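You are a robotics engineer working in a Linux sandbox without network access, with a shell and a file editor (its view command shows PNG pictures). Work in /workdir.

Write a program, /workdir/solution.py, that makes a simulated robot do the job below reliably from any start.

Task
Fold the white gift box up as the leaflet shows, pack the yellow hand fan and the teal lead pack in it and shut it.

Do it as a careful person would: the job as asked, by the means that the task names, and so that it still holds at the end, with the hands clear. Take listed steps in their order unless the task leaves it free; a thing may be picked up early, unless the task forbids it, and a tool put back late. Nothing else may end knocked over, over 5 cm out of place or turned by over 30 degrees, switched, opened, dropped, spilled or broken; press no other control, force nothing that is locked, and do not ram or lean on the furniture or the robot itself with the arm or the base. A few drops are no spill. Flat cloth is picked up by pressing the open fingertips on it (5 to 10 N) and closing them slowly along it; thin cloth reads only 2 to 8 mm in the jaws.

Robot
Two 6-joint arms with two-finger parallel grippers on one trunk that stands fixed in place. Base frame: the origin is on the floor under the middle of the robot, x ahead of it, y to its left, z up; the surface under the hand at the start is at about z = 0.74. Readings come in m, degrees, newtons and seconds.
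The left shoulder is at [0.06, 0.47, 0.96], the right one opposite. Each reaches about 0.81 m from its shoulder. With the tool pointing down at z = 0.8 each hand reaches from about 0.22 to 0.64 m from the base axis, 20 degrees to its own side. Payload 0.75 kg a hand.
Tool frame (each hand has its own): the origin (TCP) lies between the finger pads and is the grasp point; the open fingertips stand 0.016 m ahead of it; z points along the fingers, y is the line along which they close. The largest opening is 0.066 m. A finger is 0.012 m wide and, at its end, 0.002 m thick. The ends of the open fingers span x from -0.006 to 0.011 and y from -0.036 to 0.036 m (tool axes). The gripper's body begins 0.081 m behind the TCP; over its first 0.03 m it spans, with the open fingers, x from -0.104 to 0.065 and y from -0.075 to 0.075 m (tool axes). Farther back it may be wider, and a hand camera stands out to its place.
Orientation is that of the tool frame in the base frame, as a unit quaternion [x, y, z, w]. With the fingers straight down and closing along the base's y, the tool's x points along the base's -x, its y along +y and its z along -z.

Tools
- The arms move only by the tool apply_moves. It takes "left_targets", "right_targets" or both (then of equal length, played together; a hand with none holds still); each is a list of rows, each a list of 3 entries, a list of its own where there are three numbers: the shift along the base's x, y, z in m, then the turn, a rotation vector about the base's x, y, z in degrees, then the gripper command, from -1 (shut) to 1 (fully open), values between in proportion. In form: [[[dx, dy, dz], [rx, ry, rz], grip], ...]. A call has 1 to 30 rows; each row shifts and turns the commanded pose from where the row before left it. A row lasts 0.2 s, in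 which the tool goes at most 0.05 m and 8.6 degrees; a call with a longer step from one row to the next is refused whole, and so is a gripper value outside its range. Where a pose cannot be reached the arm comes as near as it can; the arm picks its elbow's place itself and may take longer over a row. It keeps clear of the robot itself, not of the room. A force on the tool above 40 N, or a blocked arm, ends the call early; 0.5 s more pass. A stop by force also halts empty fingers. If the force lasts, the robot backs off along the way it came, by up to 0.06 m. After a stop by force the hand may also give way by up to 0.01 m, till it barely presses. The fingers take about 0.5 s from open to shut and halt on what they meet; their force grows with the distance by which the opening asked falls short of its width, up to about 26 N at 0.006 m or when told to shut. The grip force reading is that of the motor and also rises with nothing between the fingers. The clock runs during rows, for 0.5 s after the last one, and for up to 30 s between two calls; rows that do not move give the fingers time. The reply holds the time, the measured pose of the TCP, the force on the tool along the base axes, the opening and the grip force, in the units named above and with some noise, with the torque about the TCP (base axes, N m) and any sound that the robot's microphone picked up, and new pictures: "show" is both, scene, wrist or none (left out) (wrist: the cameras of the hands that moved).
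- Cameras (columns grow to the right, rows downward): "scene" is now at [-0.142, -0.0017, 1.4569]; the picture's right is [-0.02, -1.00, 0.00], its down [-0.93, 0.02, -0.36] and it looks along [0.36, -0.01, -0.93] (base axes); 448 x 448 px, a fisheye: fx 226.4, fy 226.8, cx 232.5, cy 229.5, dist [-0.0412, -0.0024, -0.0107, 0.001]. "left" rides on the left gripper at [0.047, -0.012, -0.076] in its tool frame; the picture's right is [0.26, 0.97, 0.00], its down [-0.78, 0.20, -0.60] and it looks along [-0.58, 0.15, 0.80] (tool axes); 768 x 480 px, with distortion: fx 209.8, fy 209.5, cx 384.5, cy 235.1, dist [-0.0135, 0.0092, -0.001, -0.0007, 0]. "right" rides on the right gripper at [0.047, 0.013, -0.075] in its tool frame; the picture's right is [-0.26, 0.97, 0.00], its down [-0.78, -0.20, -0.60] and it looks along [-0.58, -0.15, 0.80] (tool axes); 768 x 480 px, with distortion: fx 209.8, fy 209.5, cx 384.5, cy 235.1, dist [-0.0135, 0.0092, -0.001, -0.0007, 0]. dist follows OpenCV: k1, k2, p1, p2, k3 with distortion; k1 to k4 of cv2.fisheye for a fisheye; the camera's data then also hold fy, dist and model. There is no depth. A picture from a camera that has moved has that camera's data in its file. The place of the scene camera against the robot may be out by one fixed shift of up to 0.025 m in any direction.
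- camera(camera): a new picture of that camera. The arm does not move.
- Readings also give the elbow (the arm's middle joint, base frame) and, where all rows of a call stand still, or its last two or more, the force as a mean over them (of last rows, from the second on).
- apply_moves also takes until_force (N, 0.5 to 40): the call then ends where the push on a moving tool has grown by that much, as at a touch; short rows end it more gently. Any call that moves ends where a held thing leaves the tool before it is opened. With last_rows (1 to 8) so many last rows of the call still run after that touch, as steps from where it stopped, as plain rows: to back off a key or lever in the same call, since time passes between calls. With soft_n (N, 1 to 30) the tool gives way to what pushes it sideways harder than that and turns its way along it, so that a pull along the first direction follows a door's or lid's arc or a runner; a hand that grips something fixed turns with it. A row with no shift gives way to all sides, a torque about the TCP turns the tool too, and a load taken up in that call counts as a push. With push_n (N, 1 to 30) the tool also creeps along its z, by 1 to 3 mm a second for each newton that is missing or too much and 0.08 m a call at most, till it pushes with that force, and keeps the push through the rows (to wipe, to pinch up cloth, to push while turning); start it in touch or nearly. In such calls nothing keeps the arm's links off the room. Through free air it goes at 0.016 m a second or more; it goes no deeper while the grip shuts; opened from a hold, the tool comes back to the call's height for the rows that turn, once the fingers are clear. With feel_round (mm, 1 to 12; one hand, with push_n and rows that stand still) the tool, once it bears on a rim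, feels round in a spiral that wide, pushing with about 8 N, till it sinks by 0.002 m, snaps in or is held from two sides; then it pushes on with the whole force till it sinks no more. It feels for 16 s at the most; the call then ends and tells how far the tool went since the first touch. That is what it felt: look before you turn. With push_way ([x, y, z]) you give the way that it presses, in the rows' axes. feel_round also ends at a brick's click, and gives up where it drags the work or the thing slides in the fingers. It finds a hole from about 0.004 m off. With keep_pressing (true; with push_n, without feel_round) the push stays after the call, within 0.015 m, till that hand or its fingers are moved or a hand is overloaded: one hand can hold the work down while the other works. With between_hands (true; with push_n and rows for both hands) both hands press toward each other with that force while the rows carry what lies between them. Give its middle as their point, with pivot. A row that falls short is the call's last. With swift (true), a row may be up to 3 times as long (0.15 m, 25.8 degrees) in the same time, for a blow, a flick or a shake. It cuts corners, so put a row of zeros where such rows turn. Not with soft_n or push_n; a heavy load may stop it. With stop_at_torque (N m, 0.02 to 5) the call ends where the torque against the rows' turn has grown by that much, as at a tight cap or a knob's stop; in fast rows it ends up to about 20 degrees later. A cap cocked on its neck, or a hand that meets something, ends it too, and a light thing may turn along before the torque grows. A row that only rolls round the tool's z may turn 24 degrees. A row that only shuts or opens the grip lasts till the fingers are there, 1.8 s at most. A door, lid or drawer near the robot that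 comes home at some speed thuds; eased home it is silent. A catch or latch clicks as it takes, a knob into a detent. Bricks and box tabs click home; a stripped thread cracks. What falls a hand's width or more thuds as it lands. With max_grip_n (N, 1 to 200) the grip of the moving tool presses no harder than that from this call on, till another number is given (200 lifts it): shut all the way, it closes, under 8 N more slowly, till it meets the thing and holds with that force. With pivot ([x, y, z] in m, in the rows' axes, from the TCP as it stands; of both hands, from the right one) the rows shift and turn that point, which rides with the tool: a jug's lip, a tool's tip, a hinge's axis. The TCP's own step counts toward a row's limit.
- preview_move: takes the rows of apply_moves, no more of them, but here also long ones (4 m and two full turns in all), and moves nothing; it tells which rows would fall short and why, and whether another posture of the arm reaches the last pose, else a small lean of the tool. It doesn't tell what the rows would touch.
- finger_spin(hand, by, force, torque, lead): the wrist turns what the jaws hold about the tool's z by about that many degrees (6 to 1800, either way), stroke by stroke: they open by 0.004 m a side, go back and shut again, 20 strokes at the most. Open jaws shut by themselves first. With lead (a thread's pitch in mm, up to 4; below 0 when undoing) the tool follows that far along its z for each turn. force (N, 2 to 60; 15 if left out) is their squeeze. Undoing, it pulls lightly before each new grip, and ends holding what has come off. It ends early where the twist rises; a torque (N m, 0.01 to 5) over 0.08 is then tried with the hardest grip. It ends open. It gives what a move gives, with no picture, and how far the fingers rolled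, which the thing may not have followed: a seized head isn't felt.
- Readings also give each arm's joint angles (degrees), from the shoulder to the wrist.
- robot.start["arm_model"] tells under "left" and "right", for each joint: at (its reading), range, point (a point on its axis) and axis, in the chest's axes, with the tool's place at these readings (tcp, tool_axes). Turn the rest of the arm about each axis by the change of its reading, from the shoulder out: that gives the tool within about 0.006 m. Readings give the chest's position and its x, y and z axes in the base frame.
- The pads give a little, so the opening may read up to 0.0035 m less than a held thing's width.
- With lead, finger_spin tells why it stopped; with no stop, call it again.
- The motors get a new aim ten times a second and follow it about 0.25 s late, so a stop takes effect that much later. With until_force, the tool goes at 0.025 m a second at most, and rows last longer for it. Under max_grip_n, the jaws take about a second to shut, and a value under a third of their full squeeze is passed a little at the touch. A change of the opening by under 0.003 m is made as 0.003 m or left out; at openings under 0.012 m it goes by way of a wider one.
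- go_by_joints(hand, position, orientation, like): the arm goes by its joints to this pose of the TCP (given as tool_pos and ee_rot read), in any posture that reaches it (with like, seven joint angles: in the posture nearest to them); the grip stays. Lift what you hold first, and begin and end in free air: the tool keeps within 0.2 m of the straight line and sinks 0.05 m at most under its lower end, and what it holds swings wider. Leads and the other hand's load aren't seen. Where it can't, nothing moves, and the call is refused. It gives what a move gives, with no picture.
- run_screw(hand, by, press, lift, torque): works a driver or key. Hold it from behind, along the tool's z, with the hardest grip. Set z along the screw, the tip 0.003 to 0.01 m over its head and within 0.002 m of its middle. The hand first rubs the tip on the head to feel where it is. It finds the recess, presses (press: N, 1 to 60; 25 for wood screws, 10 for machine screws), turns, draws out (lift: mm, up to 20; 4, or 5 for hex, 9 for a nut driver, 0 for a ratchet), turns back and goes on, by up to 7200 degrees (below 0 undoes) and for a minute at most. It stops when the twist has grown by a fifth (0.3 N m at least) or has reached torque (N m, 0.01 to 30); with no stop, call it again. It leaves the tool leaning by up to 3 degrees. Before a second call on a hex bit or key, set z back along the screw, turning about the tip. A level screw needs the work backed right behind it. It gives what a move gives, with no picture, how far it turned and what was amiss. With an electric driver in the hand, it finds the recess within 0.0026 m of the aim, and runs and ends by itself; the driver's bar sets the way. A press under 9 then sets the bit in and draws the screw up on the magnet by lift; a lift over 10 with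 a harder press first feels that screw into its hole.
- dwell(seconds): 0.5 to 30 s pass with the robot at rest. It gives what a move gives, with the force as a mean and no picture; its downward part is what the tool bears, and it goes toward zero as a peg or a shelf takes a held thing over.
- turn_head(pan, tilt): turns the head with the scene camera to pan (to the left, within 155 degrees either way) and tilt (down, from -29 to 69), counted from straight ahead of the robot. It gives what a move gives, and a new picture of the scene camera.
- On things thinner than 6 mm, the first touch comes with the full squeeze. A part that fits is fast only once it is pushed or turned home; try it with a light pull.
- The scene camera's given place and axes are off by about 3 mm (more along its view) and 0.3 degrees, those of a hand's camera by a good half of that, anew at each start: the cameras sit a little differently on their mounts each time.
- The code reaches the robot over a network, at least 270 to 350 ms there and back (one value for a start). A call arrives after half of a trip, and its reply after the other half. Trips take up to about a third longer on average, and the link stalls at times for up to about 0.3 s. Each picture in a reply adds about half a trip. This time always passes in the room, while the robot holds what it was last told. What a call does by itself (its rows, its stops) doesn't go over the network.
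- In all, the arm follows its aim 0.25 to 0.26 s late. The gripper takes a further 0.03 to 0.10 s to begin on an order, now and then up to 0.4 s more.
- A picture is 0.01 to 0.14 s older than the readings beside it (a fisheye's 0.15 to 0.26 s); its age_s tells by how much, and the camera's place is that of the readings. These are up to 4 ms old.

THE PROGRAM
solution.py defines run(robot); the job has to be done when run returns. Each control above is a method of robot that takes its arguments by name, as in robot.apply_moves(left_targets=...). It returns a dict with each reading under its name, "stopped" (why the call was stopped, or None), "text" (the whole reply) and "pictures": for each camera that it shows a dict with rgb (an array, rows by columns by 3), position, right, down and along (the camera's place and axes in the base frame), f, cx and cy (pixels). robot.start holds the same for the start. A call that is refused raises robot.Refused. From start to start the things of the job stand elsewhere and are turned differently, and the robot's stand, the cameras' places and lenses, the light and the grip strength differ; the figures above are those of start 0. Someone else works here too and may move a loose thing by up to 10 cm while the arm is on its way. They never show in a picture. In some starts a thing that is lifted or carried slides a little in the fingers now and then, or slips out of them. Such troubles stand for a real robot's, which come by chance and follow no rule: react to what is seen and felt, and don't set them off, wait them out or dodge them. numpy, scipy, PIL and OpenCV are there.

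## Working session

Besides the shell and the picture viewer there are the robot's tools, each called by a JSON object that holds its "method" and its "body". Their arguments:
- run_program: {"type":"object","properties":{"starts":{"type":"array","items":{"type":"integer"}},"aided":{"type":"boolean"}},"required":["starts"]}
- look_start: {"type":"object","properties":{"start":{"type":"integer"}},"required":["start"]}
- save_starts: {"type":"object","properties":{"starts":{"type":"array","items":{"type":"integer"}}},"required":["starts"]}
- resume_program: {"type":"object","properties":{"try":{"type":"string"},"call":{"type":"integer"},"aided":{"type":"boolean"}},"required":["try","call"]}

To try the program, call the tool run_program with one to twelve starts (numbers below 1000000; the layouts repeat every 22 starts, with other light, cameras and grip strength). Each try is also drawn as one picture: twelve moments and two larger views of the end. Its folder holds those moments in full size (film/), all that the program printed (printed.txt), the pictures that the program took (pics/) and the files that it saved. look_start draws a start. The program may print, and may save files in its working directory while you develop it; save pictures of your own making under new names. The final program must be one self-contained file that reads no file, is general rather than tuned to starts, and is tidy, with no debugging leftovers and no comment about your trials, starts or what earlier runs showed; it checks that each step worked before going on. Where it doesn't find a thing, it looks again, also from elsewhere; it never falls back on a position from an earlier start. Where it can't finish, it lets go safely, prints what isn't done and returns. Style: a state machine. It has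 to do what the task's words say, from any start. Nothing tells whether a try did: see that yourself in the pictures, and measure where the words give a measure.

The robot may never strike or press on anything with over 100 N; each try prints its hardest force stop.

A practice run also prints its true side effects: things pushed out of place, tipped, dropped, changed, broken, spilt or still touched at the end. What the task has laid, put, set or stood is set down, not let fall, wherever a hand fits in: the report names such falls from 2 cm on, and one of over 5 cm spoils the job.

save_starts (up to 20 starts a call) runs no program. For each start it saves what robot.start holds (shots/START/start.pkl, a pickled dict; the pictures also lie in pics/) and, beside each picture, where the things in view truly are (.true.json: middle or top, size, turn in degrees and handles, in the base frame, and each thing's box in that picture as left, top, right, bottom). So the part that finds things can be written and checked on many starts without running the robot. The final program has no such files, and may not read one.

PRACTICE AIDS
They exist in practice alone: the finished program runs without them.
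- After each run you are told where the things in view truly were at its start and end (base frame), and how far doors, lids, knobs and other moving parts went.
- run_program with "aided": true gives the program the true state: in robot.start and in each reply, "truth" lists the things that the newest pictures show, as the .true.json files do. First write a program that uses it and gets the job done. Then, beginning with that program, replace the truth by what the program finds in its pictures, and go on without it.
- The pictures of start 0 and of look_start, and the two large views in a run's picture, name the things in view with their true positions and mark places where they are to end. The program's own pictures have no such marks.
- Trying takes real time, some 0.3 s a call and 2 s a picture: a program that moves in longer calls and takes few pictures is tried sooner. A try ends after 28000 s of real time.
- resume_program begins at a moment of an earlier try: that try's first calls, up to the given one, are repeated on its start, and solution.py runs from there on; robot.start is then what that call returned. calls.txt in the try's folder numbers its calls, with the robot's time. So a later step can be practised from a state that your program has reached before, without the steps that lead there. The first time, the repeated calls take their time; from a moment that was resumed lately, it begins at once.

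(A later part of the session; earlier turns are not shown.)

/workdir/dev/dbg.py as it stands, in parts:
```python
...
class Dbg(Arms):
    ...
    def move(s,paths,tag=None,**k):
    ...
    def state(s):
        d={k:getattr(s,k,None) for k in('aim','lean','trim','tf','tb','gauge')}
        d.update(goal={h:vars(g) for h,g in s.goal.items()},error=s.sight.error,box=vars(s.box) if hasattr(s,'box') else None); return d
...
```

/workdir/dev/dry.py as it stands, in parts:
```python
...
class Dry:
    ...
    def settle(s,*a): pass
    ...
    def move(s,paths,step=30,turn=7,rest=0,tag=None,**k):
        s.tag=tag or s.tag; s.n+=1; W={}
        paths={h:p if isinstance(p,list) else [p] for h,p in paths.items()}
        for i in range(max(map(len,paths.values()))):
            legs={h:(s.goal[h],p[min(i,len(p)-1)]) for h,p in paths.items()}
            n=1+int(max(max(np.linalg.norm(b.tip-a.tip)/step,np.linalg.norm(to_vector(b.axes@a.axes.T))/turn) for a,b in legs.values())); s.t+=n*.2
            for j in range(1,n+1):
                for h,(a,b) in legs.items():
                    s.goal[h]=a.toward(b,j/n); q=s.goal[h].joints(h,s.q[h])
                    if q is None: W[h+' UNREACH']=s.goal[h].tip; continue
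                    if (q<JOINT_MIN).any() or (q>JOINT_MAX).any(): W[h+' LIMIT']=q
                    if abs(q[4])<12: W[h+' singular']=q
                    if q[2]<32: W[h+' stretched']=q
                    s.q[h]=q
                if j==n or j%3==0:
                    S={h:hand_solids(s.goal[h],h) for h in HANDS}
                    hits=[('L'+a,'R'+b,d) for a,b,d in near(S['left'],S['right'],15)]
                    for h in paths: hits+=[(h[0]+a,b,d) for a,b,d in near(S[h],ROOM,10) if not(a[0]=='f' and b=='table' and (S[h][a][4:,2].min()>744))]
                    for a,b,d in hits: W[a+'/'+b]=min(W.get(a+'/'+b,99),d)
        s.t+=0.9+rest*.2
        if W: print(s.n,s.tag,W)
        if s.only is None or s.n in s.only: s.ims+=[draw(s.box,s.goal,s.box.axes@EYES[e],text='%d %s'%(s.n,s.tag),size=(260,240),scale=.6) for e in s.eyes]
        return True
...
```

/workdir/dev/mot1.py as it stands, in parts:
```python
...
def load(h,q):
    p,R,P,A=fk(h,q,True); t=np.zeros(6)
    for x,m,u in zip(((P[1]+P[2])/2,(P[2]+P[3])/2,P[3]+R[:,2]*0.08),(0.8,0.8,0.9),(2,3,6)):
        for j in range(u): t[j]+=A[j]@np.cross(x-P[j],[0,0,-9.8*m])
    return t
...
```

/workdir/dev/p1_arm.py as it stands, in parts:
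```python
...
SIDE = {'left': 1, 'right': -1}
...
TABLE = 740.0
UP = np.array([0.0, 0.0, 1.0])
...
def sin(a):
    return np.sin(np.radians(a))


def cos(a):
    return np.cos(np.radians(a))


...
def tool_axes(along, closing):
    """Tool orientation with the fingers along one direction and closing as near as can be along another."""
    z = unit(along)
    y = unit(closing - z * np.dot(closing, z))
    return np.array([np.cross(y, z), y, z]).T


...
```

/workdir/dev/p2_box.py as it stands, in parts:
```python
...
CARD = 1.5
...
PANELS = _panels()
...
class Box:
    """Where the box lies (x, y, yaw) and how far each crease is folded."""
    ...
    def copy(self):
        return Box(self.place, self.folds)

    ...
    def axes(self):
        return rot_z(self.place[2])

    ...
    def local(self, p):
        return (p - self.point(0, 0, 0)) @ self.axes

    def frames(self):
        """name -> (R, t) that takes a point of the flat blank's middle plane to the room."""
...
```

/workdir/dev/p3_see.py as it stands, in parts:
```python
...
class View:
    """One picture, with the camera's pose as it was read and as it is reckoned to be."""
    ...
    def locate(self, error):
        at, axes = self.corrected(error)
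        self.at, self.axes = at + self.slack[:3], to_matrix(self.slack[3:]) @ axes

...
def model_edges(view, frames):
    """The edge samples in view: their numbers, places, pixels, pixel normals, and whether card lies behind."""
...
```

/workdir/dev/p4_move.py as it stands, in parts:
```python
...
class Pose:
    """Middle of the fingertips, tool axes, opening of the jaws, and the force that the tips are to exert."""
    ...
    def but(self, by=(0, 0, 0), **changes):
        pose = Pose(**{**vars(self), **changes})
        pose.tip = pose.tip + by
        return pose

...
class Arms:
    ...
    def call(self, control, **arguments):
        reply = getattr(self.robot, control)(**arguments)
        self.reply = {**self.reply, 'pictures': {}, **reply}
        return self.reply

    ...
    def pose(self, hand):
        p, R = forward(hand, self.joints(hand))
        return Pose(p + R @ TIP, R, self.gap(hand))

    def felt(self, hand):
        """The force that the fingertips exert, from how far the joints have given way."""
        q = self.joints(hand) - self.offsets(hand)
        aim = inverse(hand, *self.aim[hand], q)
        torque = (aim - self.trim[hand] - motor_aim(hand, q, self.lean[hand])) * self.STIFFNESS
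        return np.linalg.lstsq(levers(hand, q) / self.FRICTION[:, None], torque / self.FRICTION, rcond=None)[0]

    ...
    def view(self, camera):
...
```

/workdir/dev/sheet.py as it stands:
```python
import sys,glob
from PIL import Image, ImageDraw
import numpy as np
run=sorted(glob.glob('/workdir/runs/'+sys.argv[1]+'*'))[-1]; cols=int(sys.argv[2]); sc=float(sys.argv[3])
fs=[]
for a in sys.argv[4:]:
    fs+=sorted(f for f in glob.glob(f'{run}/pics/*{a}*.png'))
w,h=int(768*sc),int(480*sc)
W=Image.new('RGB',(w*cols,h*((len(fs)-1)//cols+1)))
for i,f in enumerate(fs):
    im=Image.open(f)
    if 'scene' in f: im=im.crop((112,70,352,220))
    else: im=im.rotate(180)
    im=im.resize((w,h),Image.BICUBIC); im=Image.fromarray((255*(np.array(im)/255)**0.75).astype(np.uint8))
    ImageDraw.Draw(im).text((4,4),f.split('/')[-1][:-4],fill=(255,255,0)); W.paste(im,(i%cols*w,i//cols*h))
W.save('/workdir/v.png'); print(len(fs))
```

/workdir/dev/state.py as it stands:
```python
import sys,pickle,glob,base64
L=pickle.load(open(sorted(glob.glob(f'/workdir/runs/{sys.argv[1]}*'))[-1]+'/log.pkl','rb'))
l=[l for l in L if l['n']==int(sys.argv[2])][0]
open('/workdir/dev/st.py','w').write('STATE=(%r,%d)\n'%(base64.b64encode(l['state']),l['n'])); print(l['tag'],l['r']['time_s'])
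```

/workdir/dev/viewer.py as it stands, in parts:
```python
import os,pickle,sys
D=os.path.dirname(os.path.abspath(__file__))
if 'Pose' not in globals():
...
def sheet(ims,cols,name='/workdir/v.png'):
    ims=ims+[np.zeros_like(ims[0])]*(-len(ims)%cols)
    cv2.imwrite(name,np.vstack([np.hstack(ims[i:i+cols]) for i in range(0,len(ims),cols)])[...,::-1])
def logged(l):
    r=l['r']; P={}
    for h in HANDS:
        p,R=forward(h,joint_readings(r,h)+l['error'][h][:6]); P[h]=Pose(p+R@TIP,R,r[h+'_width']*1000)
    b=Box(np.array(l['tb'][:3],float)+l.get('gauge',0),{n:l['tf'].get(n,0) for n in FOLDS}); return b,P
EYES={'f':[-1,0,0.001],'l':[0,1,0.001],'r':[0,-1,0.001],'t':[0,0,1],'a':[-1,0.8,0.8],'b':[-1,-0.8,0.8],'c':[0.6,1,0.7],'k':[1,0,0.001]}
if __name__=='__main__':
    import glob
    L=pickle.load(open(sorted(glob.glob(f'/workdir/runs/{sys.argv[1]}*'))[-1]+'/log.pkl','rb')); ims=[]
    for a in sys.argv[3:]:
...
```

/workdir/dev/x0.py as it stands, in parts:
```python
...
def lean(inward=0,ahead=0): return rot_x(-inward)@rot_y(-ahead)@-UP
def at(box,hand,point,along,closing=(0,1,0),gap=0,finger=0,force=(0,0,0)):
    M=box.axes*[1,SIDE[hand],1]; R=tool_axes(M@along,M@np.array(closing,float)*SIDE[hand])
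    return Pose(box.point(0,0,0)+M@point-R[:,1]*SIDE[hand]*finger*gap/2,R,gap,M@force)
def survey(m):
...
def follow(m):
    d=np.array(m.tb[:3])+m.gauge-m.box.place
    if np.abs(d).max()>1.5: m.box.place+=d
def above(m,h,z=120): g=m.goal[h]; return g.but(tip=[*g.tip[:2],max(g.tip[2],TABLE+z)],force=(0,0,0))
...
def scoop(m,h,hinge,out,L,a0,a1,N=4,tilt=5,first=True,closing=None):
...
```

```bash
cd /workdir; head -24 runs/014_start18/printed.txt | cut -c1-150; python3 - <<'E'
import pickle
for st,ks in((2,('back','left back ear','lid','flap','left wing')),(18,('left outer','left top','left inner'))):
    L=pickle.load(open(f'runs/014_start{st}/log.pkl','rb'))
    for l in L[10:]: print(l['n'],l['tag'],[l['tf'].get(k) for k in ks],[t['name'][15:] for t in l['r']['truth'] if t['name'][-3:] in('lid','lap')])
E
python3 dev/sheet.py 014_start2 3 0.55 scene left
```

```text
    T 4  (287, -13, -6.0, 0) 
box [290.6 -16.2  -6.3] 1605
    T 11 land (288, -13, -6.0, 0) 
    T 12 rise25 (287, -13, -6.0, 0) li=14 lt=9 rt=1
    T 13 release (287, -13, -6.0, 0) rt=1
    T 17 rise90 (287, -13, -6.0, 0) li=-4 lo=68 lt=-36 rbe=1 rt=1 rw=1
    T 18 release (287, -13, -6.0, 1) li=3 lo=59 lt=-15 rbe=1 rt=1 rw=1
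#19 in l t 52.3 p [  0.3 232.7  38. ] e [ 0.3 -0.3  0.1] felt [-0.4  0.2 -0.3] F [-4  2  3] w36.2
    T 19 in (287, -13, -6.0, 0) li=1 lo=32 lt=-21 rbe=1 rfe=1 rt=1 rw=1
#20 pinch l t 54.3 p [  0.8 229.3  38.5] e [ 0.8 -3.7  0.6] felt [-0.8  2.1  1.5] F [-3 -4  2] w1.1
    T 20 pinch (287, -13, -6.0, 0) li=19 lo=6 lt=18 rbe=1 rfe=1 rt=1 rw=1
#21 lift20 l t 56.3 p [  0.1 214.6  72.8] e [ 0.1 -2.8  0. ] felt [ 0.5 -0.3 -3.6] F [ 1 -1 -5] w0.8
    T 21 lift20 (287, -13, -6.0, 2) li=18 lo=17 lt=22 rbe=2 rfe=2 ro=2 rt=1 rw=2
#22 lift50 l t 58.7 p [ -1.1 176.  111.2] e [-1.1 -1.2 -0.6] felt [ 0.7 -0.8 -7. ] F [-7  5 -1] w0.8
    T 22 lift50 (287, -13, -6.0, 2) li=13 lo=47 lt=17 rbe=2 rfe=2 ro=2 rt=1 rw=2
#23 lift90 l t 61.5 p [ -2.4 108.7 128.3] e [-2.4 -0.4 -1.5] felt [ 0.4 -0.3  1.8] F [-5  8 -1] w0.8
    T 23 lift90 (288, -13, -6.0, 2) li=6 lo=89 lt=2 rbe=2 rfe=2 ro=2 rt=1 rw=2
#24 lift100 l t 63.3 p [ -3.   86.1 124.8] e [-3.  -0.8 -1.4] felt [ 0.9 -0.9  0.5] F [-7  9 -1] w0.8
    T 24 lift100 (288, -13, -6.0, 2) li=6 lo=100 lt=1 rbe=2 rfe=2 ro=2 rt=1 rw=2
#25 open l t 64.9 p [ -1.1  73.2 120.5] e [-1.1  0.4 -0.6] felt [ 0.2 -0.6  2.5] F [-6 10  0] w30.0
    T 25 open (288, -13, -6.0, 0) li=10 lo=96 lt=10 rbe=1 rfe=2 rt=1 rw=1
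#26 roll135 l t 67.8 p [ -1.2  51.9 119. ] e [-1.2 -2.2  2. ] felt [ 1.2 -1.4 -6.2] F [ 6 -9 -1] w30.0
    T 26 roll135 (288, -13, -6.0, 0) li=11 lo=104 lt=13 rbe=1 rfe=2 rt=1 rw=1
#27 roll160 l t 69.6 p [-0.4 39.7 98.3] e [-0.4 -1.2 -0.3] felt [ 0.4 -0.5 -4.7] F [-5  7  1] w30.0
11 land [0.0, -0.0, -0.0, None, -0.0] []
12 rise25 [0.0, 21.4, -0.0, None, -0.0] []
13 release [0.0, 4.8, -0.0, None, -0.0] []
14 app [0.0, 4.8, -0.0, None, -0.0] []
15 land [0.0, 4.8, -0.0, None, -0.0] []
16 rise95 [0.0, 81.8, -0.0, None, -0.0] ['lid']
17 release [0.0, 42.3, -0.0, None, -0.0] ['lid']
18 in [0.0, 42.3, -0.0, None, -0.0] ['lid']
19 pinch [0.0, 58.3, -0.0, None, -0.0] ['lid']
20 wall20 [19.7, 57.9, -0.0, None, -0.0] ['lid']
21 wall40 [38.6, 57.7, -0.0, None, -0.0] ['lid']
22 wall60 [57.5, 58.1, -0.0, None, -0.0] ['lid']
23 wall80 [75.3, 58.6, -0.0, None, -0.0] []
24 wall90 [81.4, 59.1, -0.0, None, -0.0] []
25 wall90 [81.5, 58.5, -0.0, None, -0.0] []
26 release [36.3, 42.4, -0.0, None, -0.0] []
11 land [-0.0, 0.0, 0.0] []
12 rise25 [-0.1, 9.1, 14.0] []
13 release [0.5, -0.4, -0.6] []
14 app [0.5, -0.4, -0.6] []
15 land [0.5, -0.4, -0.6] []
16 rise90 [67.8, -57.8, -14.3] []
17 rise90 [68.0, -36.3, -4.0] []
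18 release [59.1, -15.0, 2.7] []
19 in [31.5, -21.1, 1.2] []
20 pinch [6.2, 17.5, 18.8] []
21 lift20 [17.0, 21.7, 17.8] []
22 lift50 [47.3, 16.9, 13.2] []
23 lift90 [89.0, 2.5, 6.5] []
24 lift100 [100.3, 1.4, 6.0] []
25 open [95.9, 10.2, 9.7] ['lid']
26 roll135 [103.9, 12.9, 10.9] ['lid']
27 roll160 [114.0, 14.8, 12.0] ['lid']
28 roll180 [121.4, 14.4, 10.3] ['lid']
29 roll210 [129.0, 15.3, 5.6] ['lid']
30 roll240 [124.6, 155.9, -127.1] ['lid']
31 release [70.6, 82.0, -51.0] []
18
```

View /workdir/v.png

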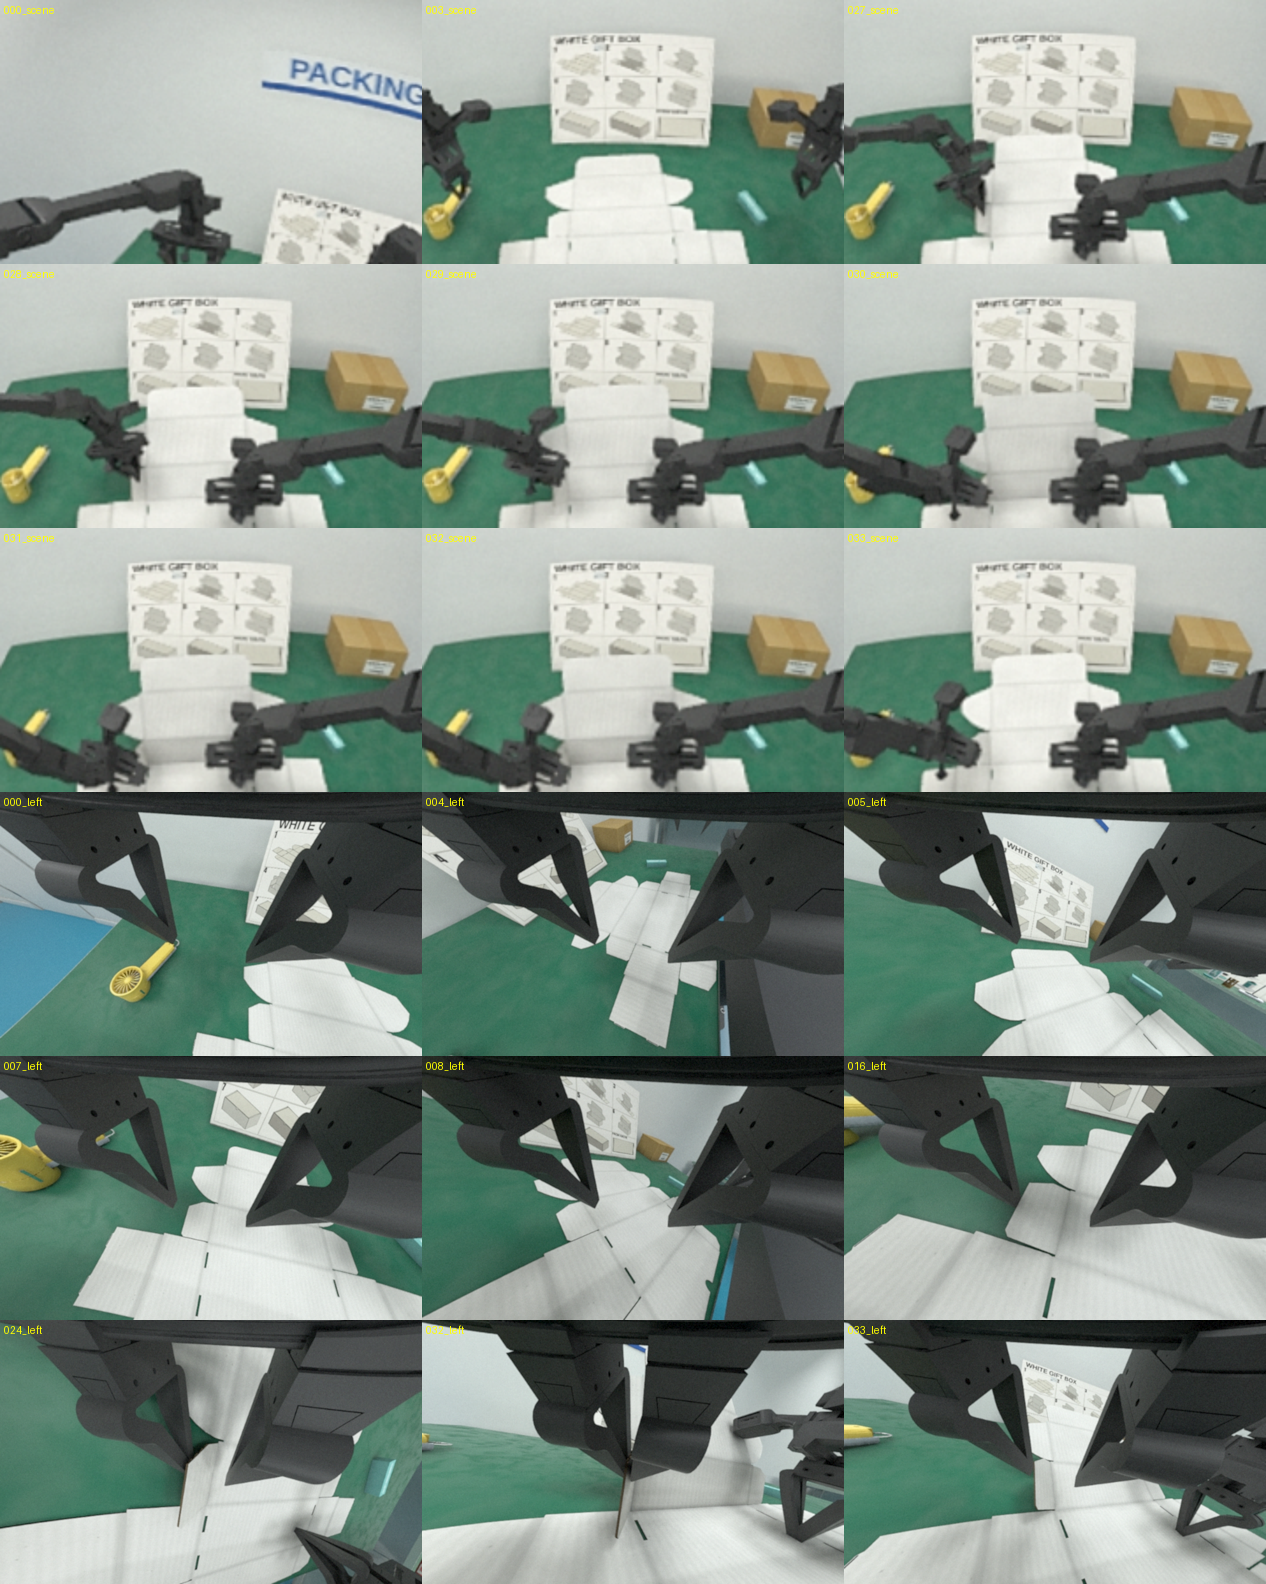

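```bash
cd /workdir; ls runs/014_start5/pics | tr '\n' ' '; cat > dev/ov.py <<'E'
"""ov.py RUN n[:hand].. : wrist picture of call n with the model drawn in (gauge-corrected truth)"""
import sys,glob
exec(open('/workdir/dev/viewer.py').read().split("if __name__")[0])
L=pickle.load(open(sorted(glob.glob(f'/workdir/runs/{sys.argv[1]}*'))[-1]+'/log.pkl','rb')); ims=[]
for a in sys.argv[2:]:
    n,_,c=a.partition(':'); l=[l for l in L if l['n']==int(n)][0]
    for h in l['r']['pictures']:
        if c and h[0]!=c[0]: continue
        v=View(h,l['r']); v.locate(l['error'][h]); st=pickle.loads(l['state']); b=Box(**st['box']) if 'own' in c or l['tb'] is None else logged(l)[0]
        im=(255*(l['r']['pictures'][h]['rgb']/255)**.75).astype(np.uint8); k=2 if 'z' not in c else 4; im=cv2.resize(im,None,fx=k,fy=k,interpolation=cv2.INTER_CUBIC)
        if 'raw' not in c:
          for p in model_edges(v,b.frames())[2]: cv2.circle(im,tuple(np.round((p+.5)*k-.5).astype(int)),1,(255,0,0),-1)
        if h=='scene': im=cv2.resize(im[70*k:270*k,72*k:392*k],(768,480))
        else:
            im=im[::-1,::-1]
            im=cv2.resize(im,(768,480),interpolation=cv2.INTER_AREA) if 'z' not in c else cv2.resize(im[130*k:370*k,192*k:576*k],(768,480),interpolation=cv2.INTER_AREA)
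        im=im.copy(); cv2.putText(im,f"{n} {h} {l['tag']}",(3,14),0,.5,(255,255,0)); ims.append(im)
sheet(ims,min(2,len(ims)))
E
python3 dev/ov.py 014_start5 12:lz 12:l; python3 - <<'E'
import pickle
exec(open('/workdir/dev/viewer.py').read().split("if __name__")[0].replace("os.path.abspath(__file__)","'/workdir/dev/x'"))
np.set_printoptions(precision=1,suppress=True)
L=pickle.load(open('runs/014_start5/log.pkl','rb'))
for l in L[9:18]:
    b,P=logged(l); p=P['left']; g=Pose(**l['goal']['left']); print(l['n'],l['tag'],b.local(p.tip-p.axes[:,1]*33),b.local(g.tip-g.axes[:,1]*33),l['r']['left_ft_force'],l['r']['left_width'])
E
```

```text
000_left.json 000_left.png 000_right.json 000_right.png 000_scene.json 000_scene.png 003_scene.json 003_scene.png 004_left.json 004_left.png 004_right.json 004_right.png 005_left.json 005_left.png 005_right.json 005_right.png 007_left.json 007_left.png 007_right.json 007_right.png 008_left.json 008_left.png 008_right.json 008_right.png 016_left.json 016_left.png 045_left.json 045_left.png 045_scene.json 045_scene.png 10 app [-131.1   98.4   12.7] [-132.5  100.    10. ] [2.1, -2.1, 3.2] 0.066
11 land [-133.3  100.6   -1. ] [-132.5  100.     0. ] [-0.1, 0.7, 15.0] 0.0657
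12 rise25 [-117.6  102.1   29. ] [-124.5   98.3   31. ] [-1.0, 1.3, -5.4] 0.066
13 release [-138.1   98.6   34.6] [-138.1   98.1   37.3] [5.9, -6.6, -3.9] 0.066
14 app [-139.6   97.9   11.7] [-139.6   98.1   12. ] [2.9, -1.1, 4.1] 0.066
15 land [-137.6   98.6   -0.8] [-135.6   98.2    0. ] [-5.0, 5.0, 14.0] 0.066
16 rise50 [-103.5  103.4   50.9] [-104.8   98.7   54.3] [-1.3, 0.0, -5.0] 0.066
17 release [-114.5   99.    65.1] [-114.4   98.5   68.1] [5.2, -5.8, -4.4] 0.066
18 release [-132.2   99.2    2.2] [-129.6   98.3    3.8] [-4.1, 4.9, 2.9] 0.066
```

View /workdir/v.png

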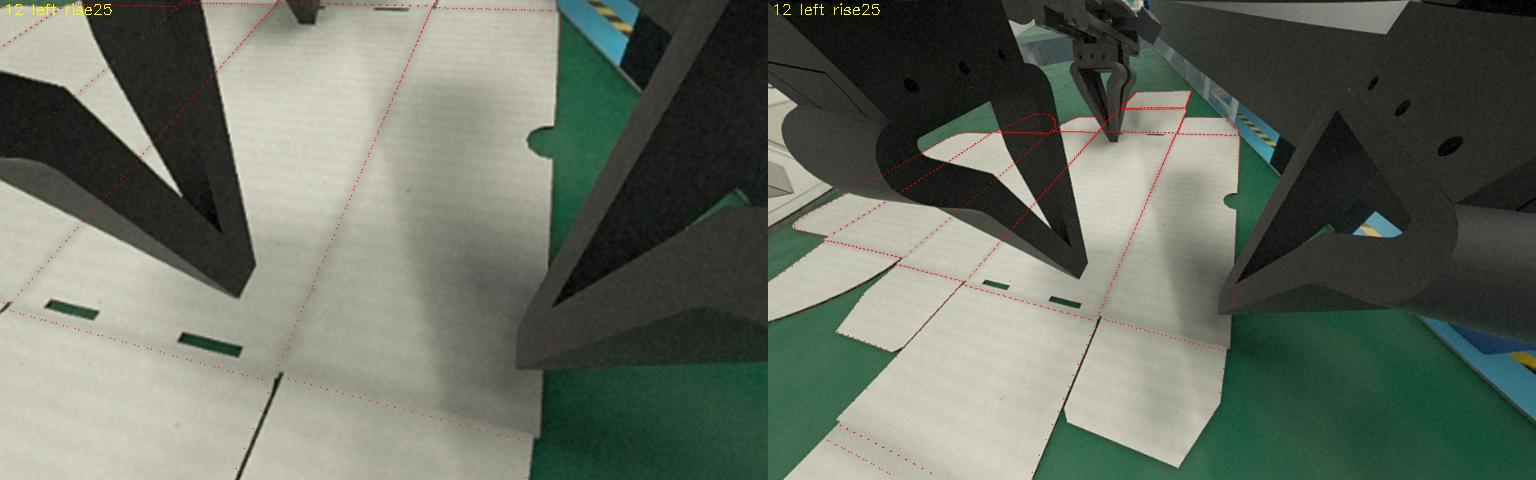

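```bash
cd /workdir; python3 dev/state.py 014_start5 10; cat > dev/x3.py <<'E'
def trial(m,N,tilt,gap,dz,press=4):
    b=m.box; h='left'; o=np.array([-1.,0,0]); H=np.array([-53.5,100,0]); L=75
    def A(a,r,f=0,z=0): return at(b,h,H+o*(r*cos(a)+(2 if gap==0 else 0))+UP*(r*sin(a)+z),-o*sin(tilt)-UP*cos(tilt),(1,0,0),gap,-1,f*(-o*cos(a)-UP*sin(a)))
    P=A(0,L+4)
    m.move({h:[A(0,L+10,0,max(m.goal[h].tip[2]-TABLE,10)),A(0,L+5,0,8)]},step=10,tag='app')
    m.move({h:[P,P.but(force=[0,0,-6])]},step=4,tag='land')
    z0=m.pose(h).tip[2]; H=H+UP*(z0-P.tip[2])
    P=A(0,L,N); m.move({h:[P.but(force=P.force-UP*press)]},tag='pre')
    out=[]; x0=b.local(m.pose(h).tip)[0]
    for z in [0]+list(np.arange(dz,32,dz)):
        m.move({h:A(np.degrees(np.arcsin(z/L)),L,N)},step=dz+1,tag='up'); p=m.pose(h); e=L*sin(m.tf['front'])
        out.append('%.1f/%.1f(%.1f|%.1f)'%(p.tip[2]-z0,e,b.local(p.tip)[0]-x0,m.felt(h)@b.axes[:,0]))
        if p.tip[2]-z0>e+4: break
    print('N',N,'tilt',tilt,'gap',gap,'x0 %.1f'%(x0-gap/2),' '.join(out),m.tb)
    m.move({h:[m.goal[h].but(force=(0,0,0))]})
def body(m):
    m.quiet=True; m.cam=m.view('left'); m.tstr=lambda:None
    trial(m,4,5,66,2); trial(m,4,0,0,2); trial(m,8,4,66,2); trial(m,8,0,0,2)
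E
./mk p1_arm.py p2_box.py p3_see.py p4_move.py st.py dbg.py x0.py x3.py; sed -n 8,13p runs/014_start5/calls.txt | cut -c1-200
```

```text
app 30.5
8 24.6 s apply_moves
9 26.6 s apply_moves
10 30.5 s apply_moves
11 32.4 s apply_moves
12 35.9 s apply_moves
13 37.9 s apply_moves
```

{"method": "resume_program", "body": {"try": "014_start5", "call": 10, "aided": true}}

```text
start 5: the program ran to its end; ended at 81 s after 39 calls; force stops 0; side effects: gift box is still touched; picture: runs/015_start5/film.png
truly, at the start (base frame, m): white gift box middle [0.341, 0.078, 0.741], turned -114.0 degrees; yellow hand fan middle [0.553, 0.484, 0.774], turned 107.0 degrees; white gift box inside top [0.344, 0.076, 0.742], turned -114.0 degrees; teal lead pack middle [0.51, -0.275, 0.751], turned -106.0 degrees; white gift box right back ear middle [0.366, -0.086, 0.741], turned to 0.0 degrees (shut 90.0, open 0.0); white gift box right outer wall middle [0.278, -0.065, 0.741], turned to -0.0 degrees (shut 90.0, open 0.0); white gift box right wall top middle [0.262, -0.101, 0.741], turned to 0.0 degrees (shut 90.0, open 0.0); white gift box right inner wall middle [0.246, -0.137, 0.741], turned to 0.0 degrees (shut 90.0, open 0.0); white gift box right lid wing middle [0.45, -0.122, 0.741], turned to 0.0 degrees (shut 90.0, open 0.0); white gift box back wall middle [0.424, 0.041, 0.741], turned to -0.0 degrees (shut 90.0, open 0.0); white gift box right front ear middle [0.203, -0.014, 0.741], turned to -0.0 degrees (shut 90.0, open 0.0); white gift box lid middle [0.506, 0.005, 0.741], turned to -0.0 degrees (shut 90.0, open 0.0); white gift box front wall middle [0.258, 0.114, 0.741], turned to -0.0 degrees (shut 90.0, open 0.0); white gift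 box tuck flap middle [0.586, -0.03, 0.741], turned to -0.0 degrees (shut 90.0, open 0.0); white gift box left back ear middle [0.479, 0.17, 0.741], turned to 0.0 degrees (shut 90.0, open 0.0); white gift box left lid wing middle [0.562, 0.131, 0.741], turned to 0.0 degrees (shut 90.0, open 0.0)
truly, at the end (base frame, m): white gift box middle [0.348, 0.074, 0.741], turned -118.0 degrees; yellow hand fan middle [0.553, 0.484, 0.774], turned 107.0 degrees; white gift box inside top [0.352, 0.072, 0.742], turned -118.0 degrees; white gift box right outer wall middle [0.275, -0.064, 0.741], turned to 0.0 degrees (shut 90.0, open 0.0); white gift box left front ear middle [0.335, 0.239, 0.741], turned to 0.0 degrees (shut 90.0, open 0.0); white gift box right back ear middle [0.361, -0.091, 0.741], turned to 0.1 degrees (shut 90.0, open 0.0); white gift box front wall middle [0.268, 0.117, 0.741], turned to 0.0 degrees (shut 90.0, open 0.0); white gift box right wall top middle [0.256, -0.099, 0.741], turned to -0.0 degrees (shut 90.0, open 0.0); white gift box back wall middle [0.429, 0.031, 0.741], turned to 0.0 degrees (shut 90.0, open 0.0); white gift box right front ear middle [0.204, -0.007, 0.741], turned to 0.0 degrees (shut 90.0, open 0.0); white gift box right inner wall middle [0.238, -0.133, 0.741], turned to -0.0 degrees (shut 90.0, open 0.0); white gift box left outer wall middle [0.422, 0.212, 0.741], turned to 0.0 degrees (shut 90.0, open 0.0); white gift box right lid wing middle [0.443, -0.133, 0.741], turned to 0.0 degrees (shut 90.0, open 0.0); white gift box left wall top middle [0.44, 0.247, 0.741], turned to -0.0 degrees (shut 90.0, open 0.0); white gift box lid middle [0.508, -0.011, 0.741], turned to -0.0 degrees (shut 90.0, open 0.0); white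 gift box left inner wall middle [0.459, 0.281, 0.741], turned to -0.0 degrees (shut 90.0, open 0.0)
truly, parts that move: white gift box right back ear turns from 90 (shut) to 0 (open) degrees: 0 at the start, 0 to 0.1 on the way, 0.1 at the end; white gift box right outer wall turns from 90 (shut) to 0 (open) degrees: -0 at the start, -0 to -0 on the way, 0 at the end; white gift box right wall top turns from 90 (shut) to 0 (open) degrees: 0 at the start, 0 to 0 on the way, -0 at the end; white gift box right inner wall turns from 90 (shut) to 0 (open) degrees: 0 at the start, 0 to 0 on the way, -0 at the end; white gift box right lid wing turns from 90 (shut) to 0 (open) degrees: 0 at the start, 0 to 0 on the way, 0 at the end; white gift box back wall turns from 90 (shut) to 0 (open) degrees: -0 at the start, -0 to -0 on the way, 0 at the end; white gift box right front ear turns from 90 (shut) to 0 (open) degrees: -0 at the start, -0 to -0 on the way, 0 at the end; white gift box lid turns from 90 (shut) to 0 (open) degrees: -0 at the start, -0 to -0 on the way, -0 at the end
N 4 tilt 5 gap 66 x0 -133.0 0.4/0.0(5.8|2.9) 0.9/0.3(7.9|2.1) 1.8/1.0(8.9|0.1) 3.5/2.5(9.9|-0.4) 6.5/5.2(10.4|-0.6) 11.1/0.9(13.4|-2.1) (343, 76, -25.0, 0)
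N 4 tilt 0 gap 0 x0 -135.3 0.5/0.7(11.7|1.8) 0.4/0.7(12.4|0.4) 2.5/2.6(12.4|0.7) 4.4/4.4(12.7|0.7) 7.9/0.9(14.2|0.5) (344, 76, -26.0, 0)
N 8 tilt 4 gap 66 x0 -116.4 1.5/0.5(1.4|3.1) 1.8/0.8(2.1|1.8) 3.0/2.1(2.7|0.4) 5.7/4.7(3.5|0.8) 7.3/6.3(3.6|0.1) 9.4/8.5(4.4|-0.4) 11.8/10.4(4.9|-0.9) 15.5/0.0(6.0|-1.2) (348, 74, -28.0, 0)
N 8 tilt 0 gap 0 x0 -114.6 1.5/0.0(1.2|0.9) 4.0/0.0(3.0|0.6) 6.7/0.0(4.4|-0.0) (348, 74, -28.0, 0)
real 48.897255420684814
```

```bash
cd /workdir
cat >> dev/x0.py <<'E'
def folded(box,hand,**folds):
    b=box.copy()
    for k,v in folds.items(): k=k.replace('_',' '); b.folds[k if k in b.folds else hand+' '+k]=v
    return b
def on(box,hand,panel,point,along,closing,gap=0,finger=0,force=(0,0,0)):
    R,t=box.frames()[panel if panel in PANELS else hand+' '+panel]; M=R*[1,SIDE[hand],1]
    A=tool_axes(M@along,M@np.array(closing,float)*SIDE[hand])
    return Pose(t+M@point-A[:,1]*SIDE[hand]*finger*gap/2,A,gap,(box.axes*[1,SIDE[hand],1])@force)
def spring(length,a): return np.sign(a)*1.9*length/1000*np.radians(min(abs(a),0.41*abs(a)+7.7))
def press(m,h,x,y,N,along,closing=(0,1,0),gap=0):
    P=at(m.box,h,[x,y,CARD],along,closing,gap); q=m.quiet; m.quiet=True
    m.move({h:[above(m,h),P.but([0,0,110]),P.but([0,0,8])]},tag='hold'); m.settle(h)
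    m.move({h:[P,P.but(force=[0,0,-N])]},step=4); m.quiet=q
E
cat > dev/x4.py <<'E'
def zfold(m):
    b=m.box; h='right'; o='left'
    press(m,o,10,0,20,lean(25,0))
    scoop(m,h,(190,110),(0,1,0),65.5,0,25,N=3.5)
    scoop(m,h,(190,110),(0,1,0),65.5,4,85,N=3,tilt=15,first=False); follow(m)
    def G(a,lid,gap=0,w=48,out=0,psi=15,C=0,load=1):
        d=np.array([-sin(psi),-cos(psi),0]); N=load*(spring(232,a)-spring(220,lid-a))/0.075
        B=folded(b,h,back=a,lid=lid-a,wing=w); m.shape=B
        return on(B,h,'wing',np.array([180,132,0])-d*out,d,(0,0,-1),gap,0,N*np.array([-sin(a),0,cos(a)])-C*np.array([cos(a),0,sin(a)]))
    m.move({h:[above(m,h,90),G(0,0,24,out=75),G(0,0,24)]},step=15,tag='in',show='wrist')
    m.move({h:[G(0,0,0)]},tag='pinch',rest=2)
    for a,l,C in((20,15,0),(45,28,1),(70,40,3),(95,48,5),(112,50,9)): m.move({h:G(a,l,C=C)},step=8,turn=4,tag='z%d'%a,rest=1,show='scene' if a==45 else 'none')
    m.move({o:[m.goal[o].but(force=(0,0,0)),m.goal[o].but([-20,30,110],force=(0,0,0)),m.goal[o].but([0,150,130],force=(0,0,0),gap=66)]},tag='leave',show='wrist')
    for a,l,C in((130,50,7),(148,50,4),(163,50,2)): m.move({h:G(a,l,C=C)},step=8,turn=4,tag='z%d'%a,rest=1)
    m.move({h:[G(140,43,C=3,load=.7),G(115,36,C=3,load=.35),G(88,28,load=0)]},step=10,tag='back',rest=1)
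    m.move({h:[G(88,28,load=0,w=0)]},tag='flat',rest=1)
    m.move({h:[G(88,28,load=0,w=20),G(88,28,40,load=0,w=20),G(88,28,40,load=0,w=20,out=80)]},step=15,tag='release',rest=3,show='both')
def body(m):
    b=survey(m); zfold(m)
E
sed -i 's/draw(s.box,s.goal,/draw(getattr(s,"shape",s.box),s.goal,/' dev/dry.py; python3 dev/dry.py 312,0,0 x0.py,x4.py zfold lb 13 14 19 23 25 26
```

```text
time 62.80000000000003
```

View /workdir/v.png

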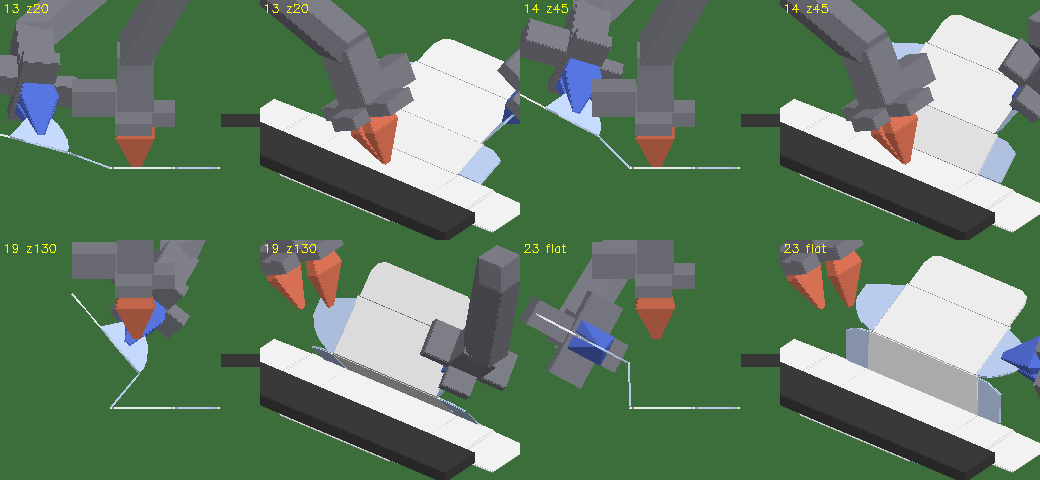

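```bash
cd /workdir && ls dev runs | head -100 && cat mk
```

```text
dev:
an1.py
an2.py
an3.py
an4.py
an5.py
an6.py
an7.py
an8.py
dbg.py
dry.py
e1.py
e2.py
e3.py
e4.py
e5.py
e6.py
kin.py
mot0.py
mot1.py
ov.py
p1_arm.py
p2_box.py
p3_see.py
p4_move.py
sheet.py
st.py
state.py
t1.py
t2.py
viewer.py
vis.py
x0.py
x1.py
x2.py
x3.py
x4.py

runs:
003_start13
004_start13
005_start13
006_start13
006_start15
006_start7
007_start13
008_start13
009_start13
010_start13
011_start2
012_start12
012_start18
012_start2
013_start18
013_start2
013_start6
014_start18
014_start2
014_start5
015_start5
#!/bin/bash
cd /workdir/dev; cat "$@" > ../solution.py; python3 -m py_compile ../solution.py
```

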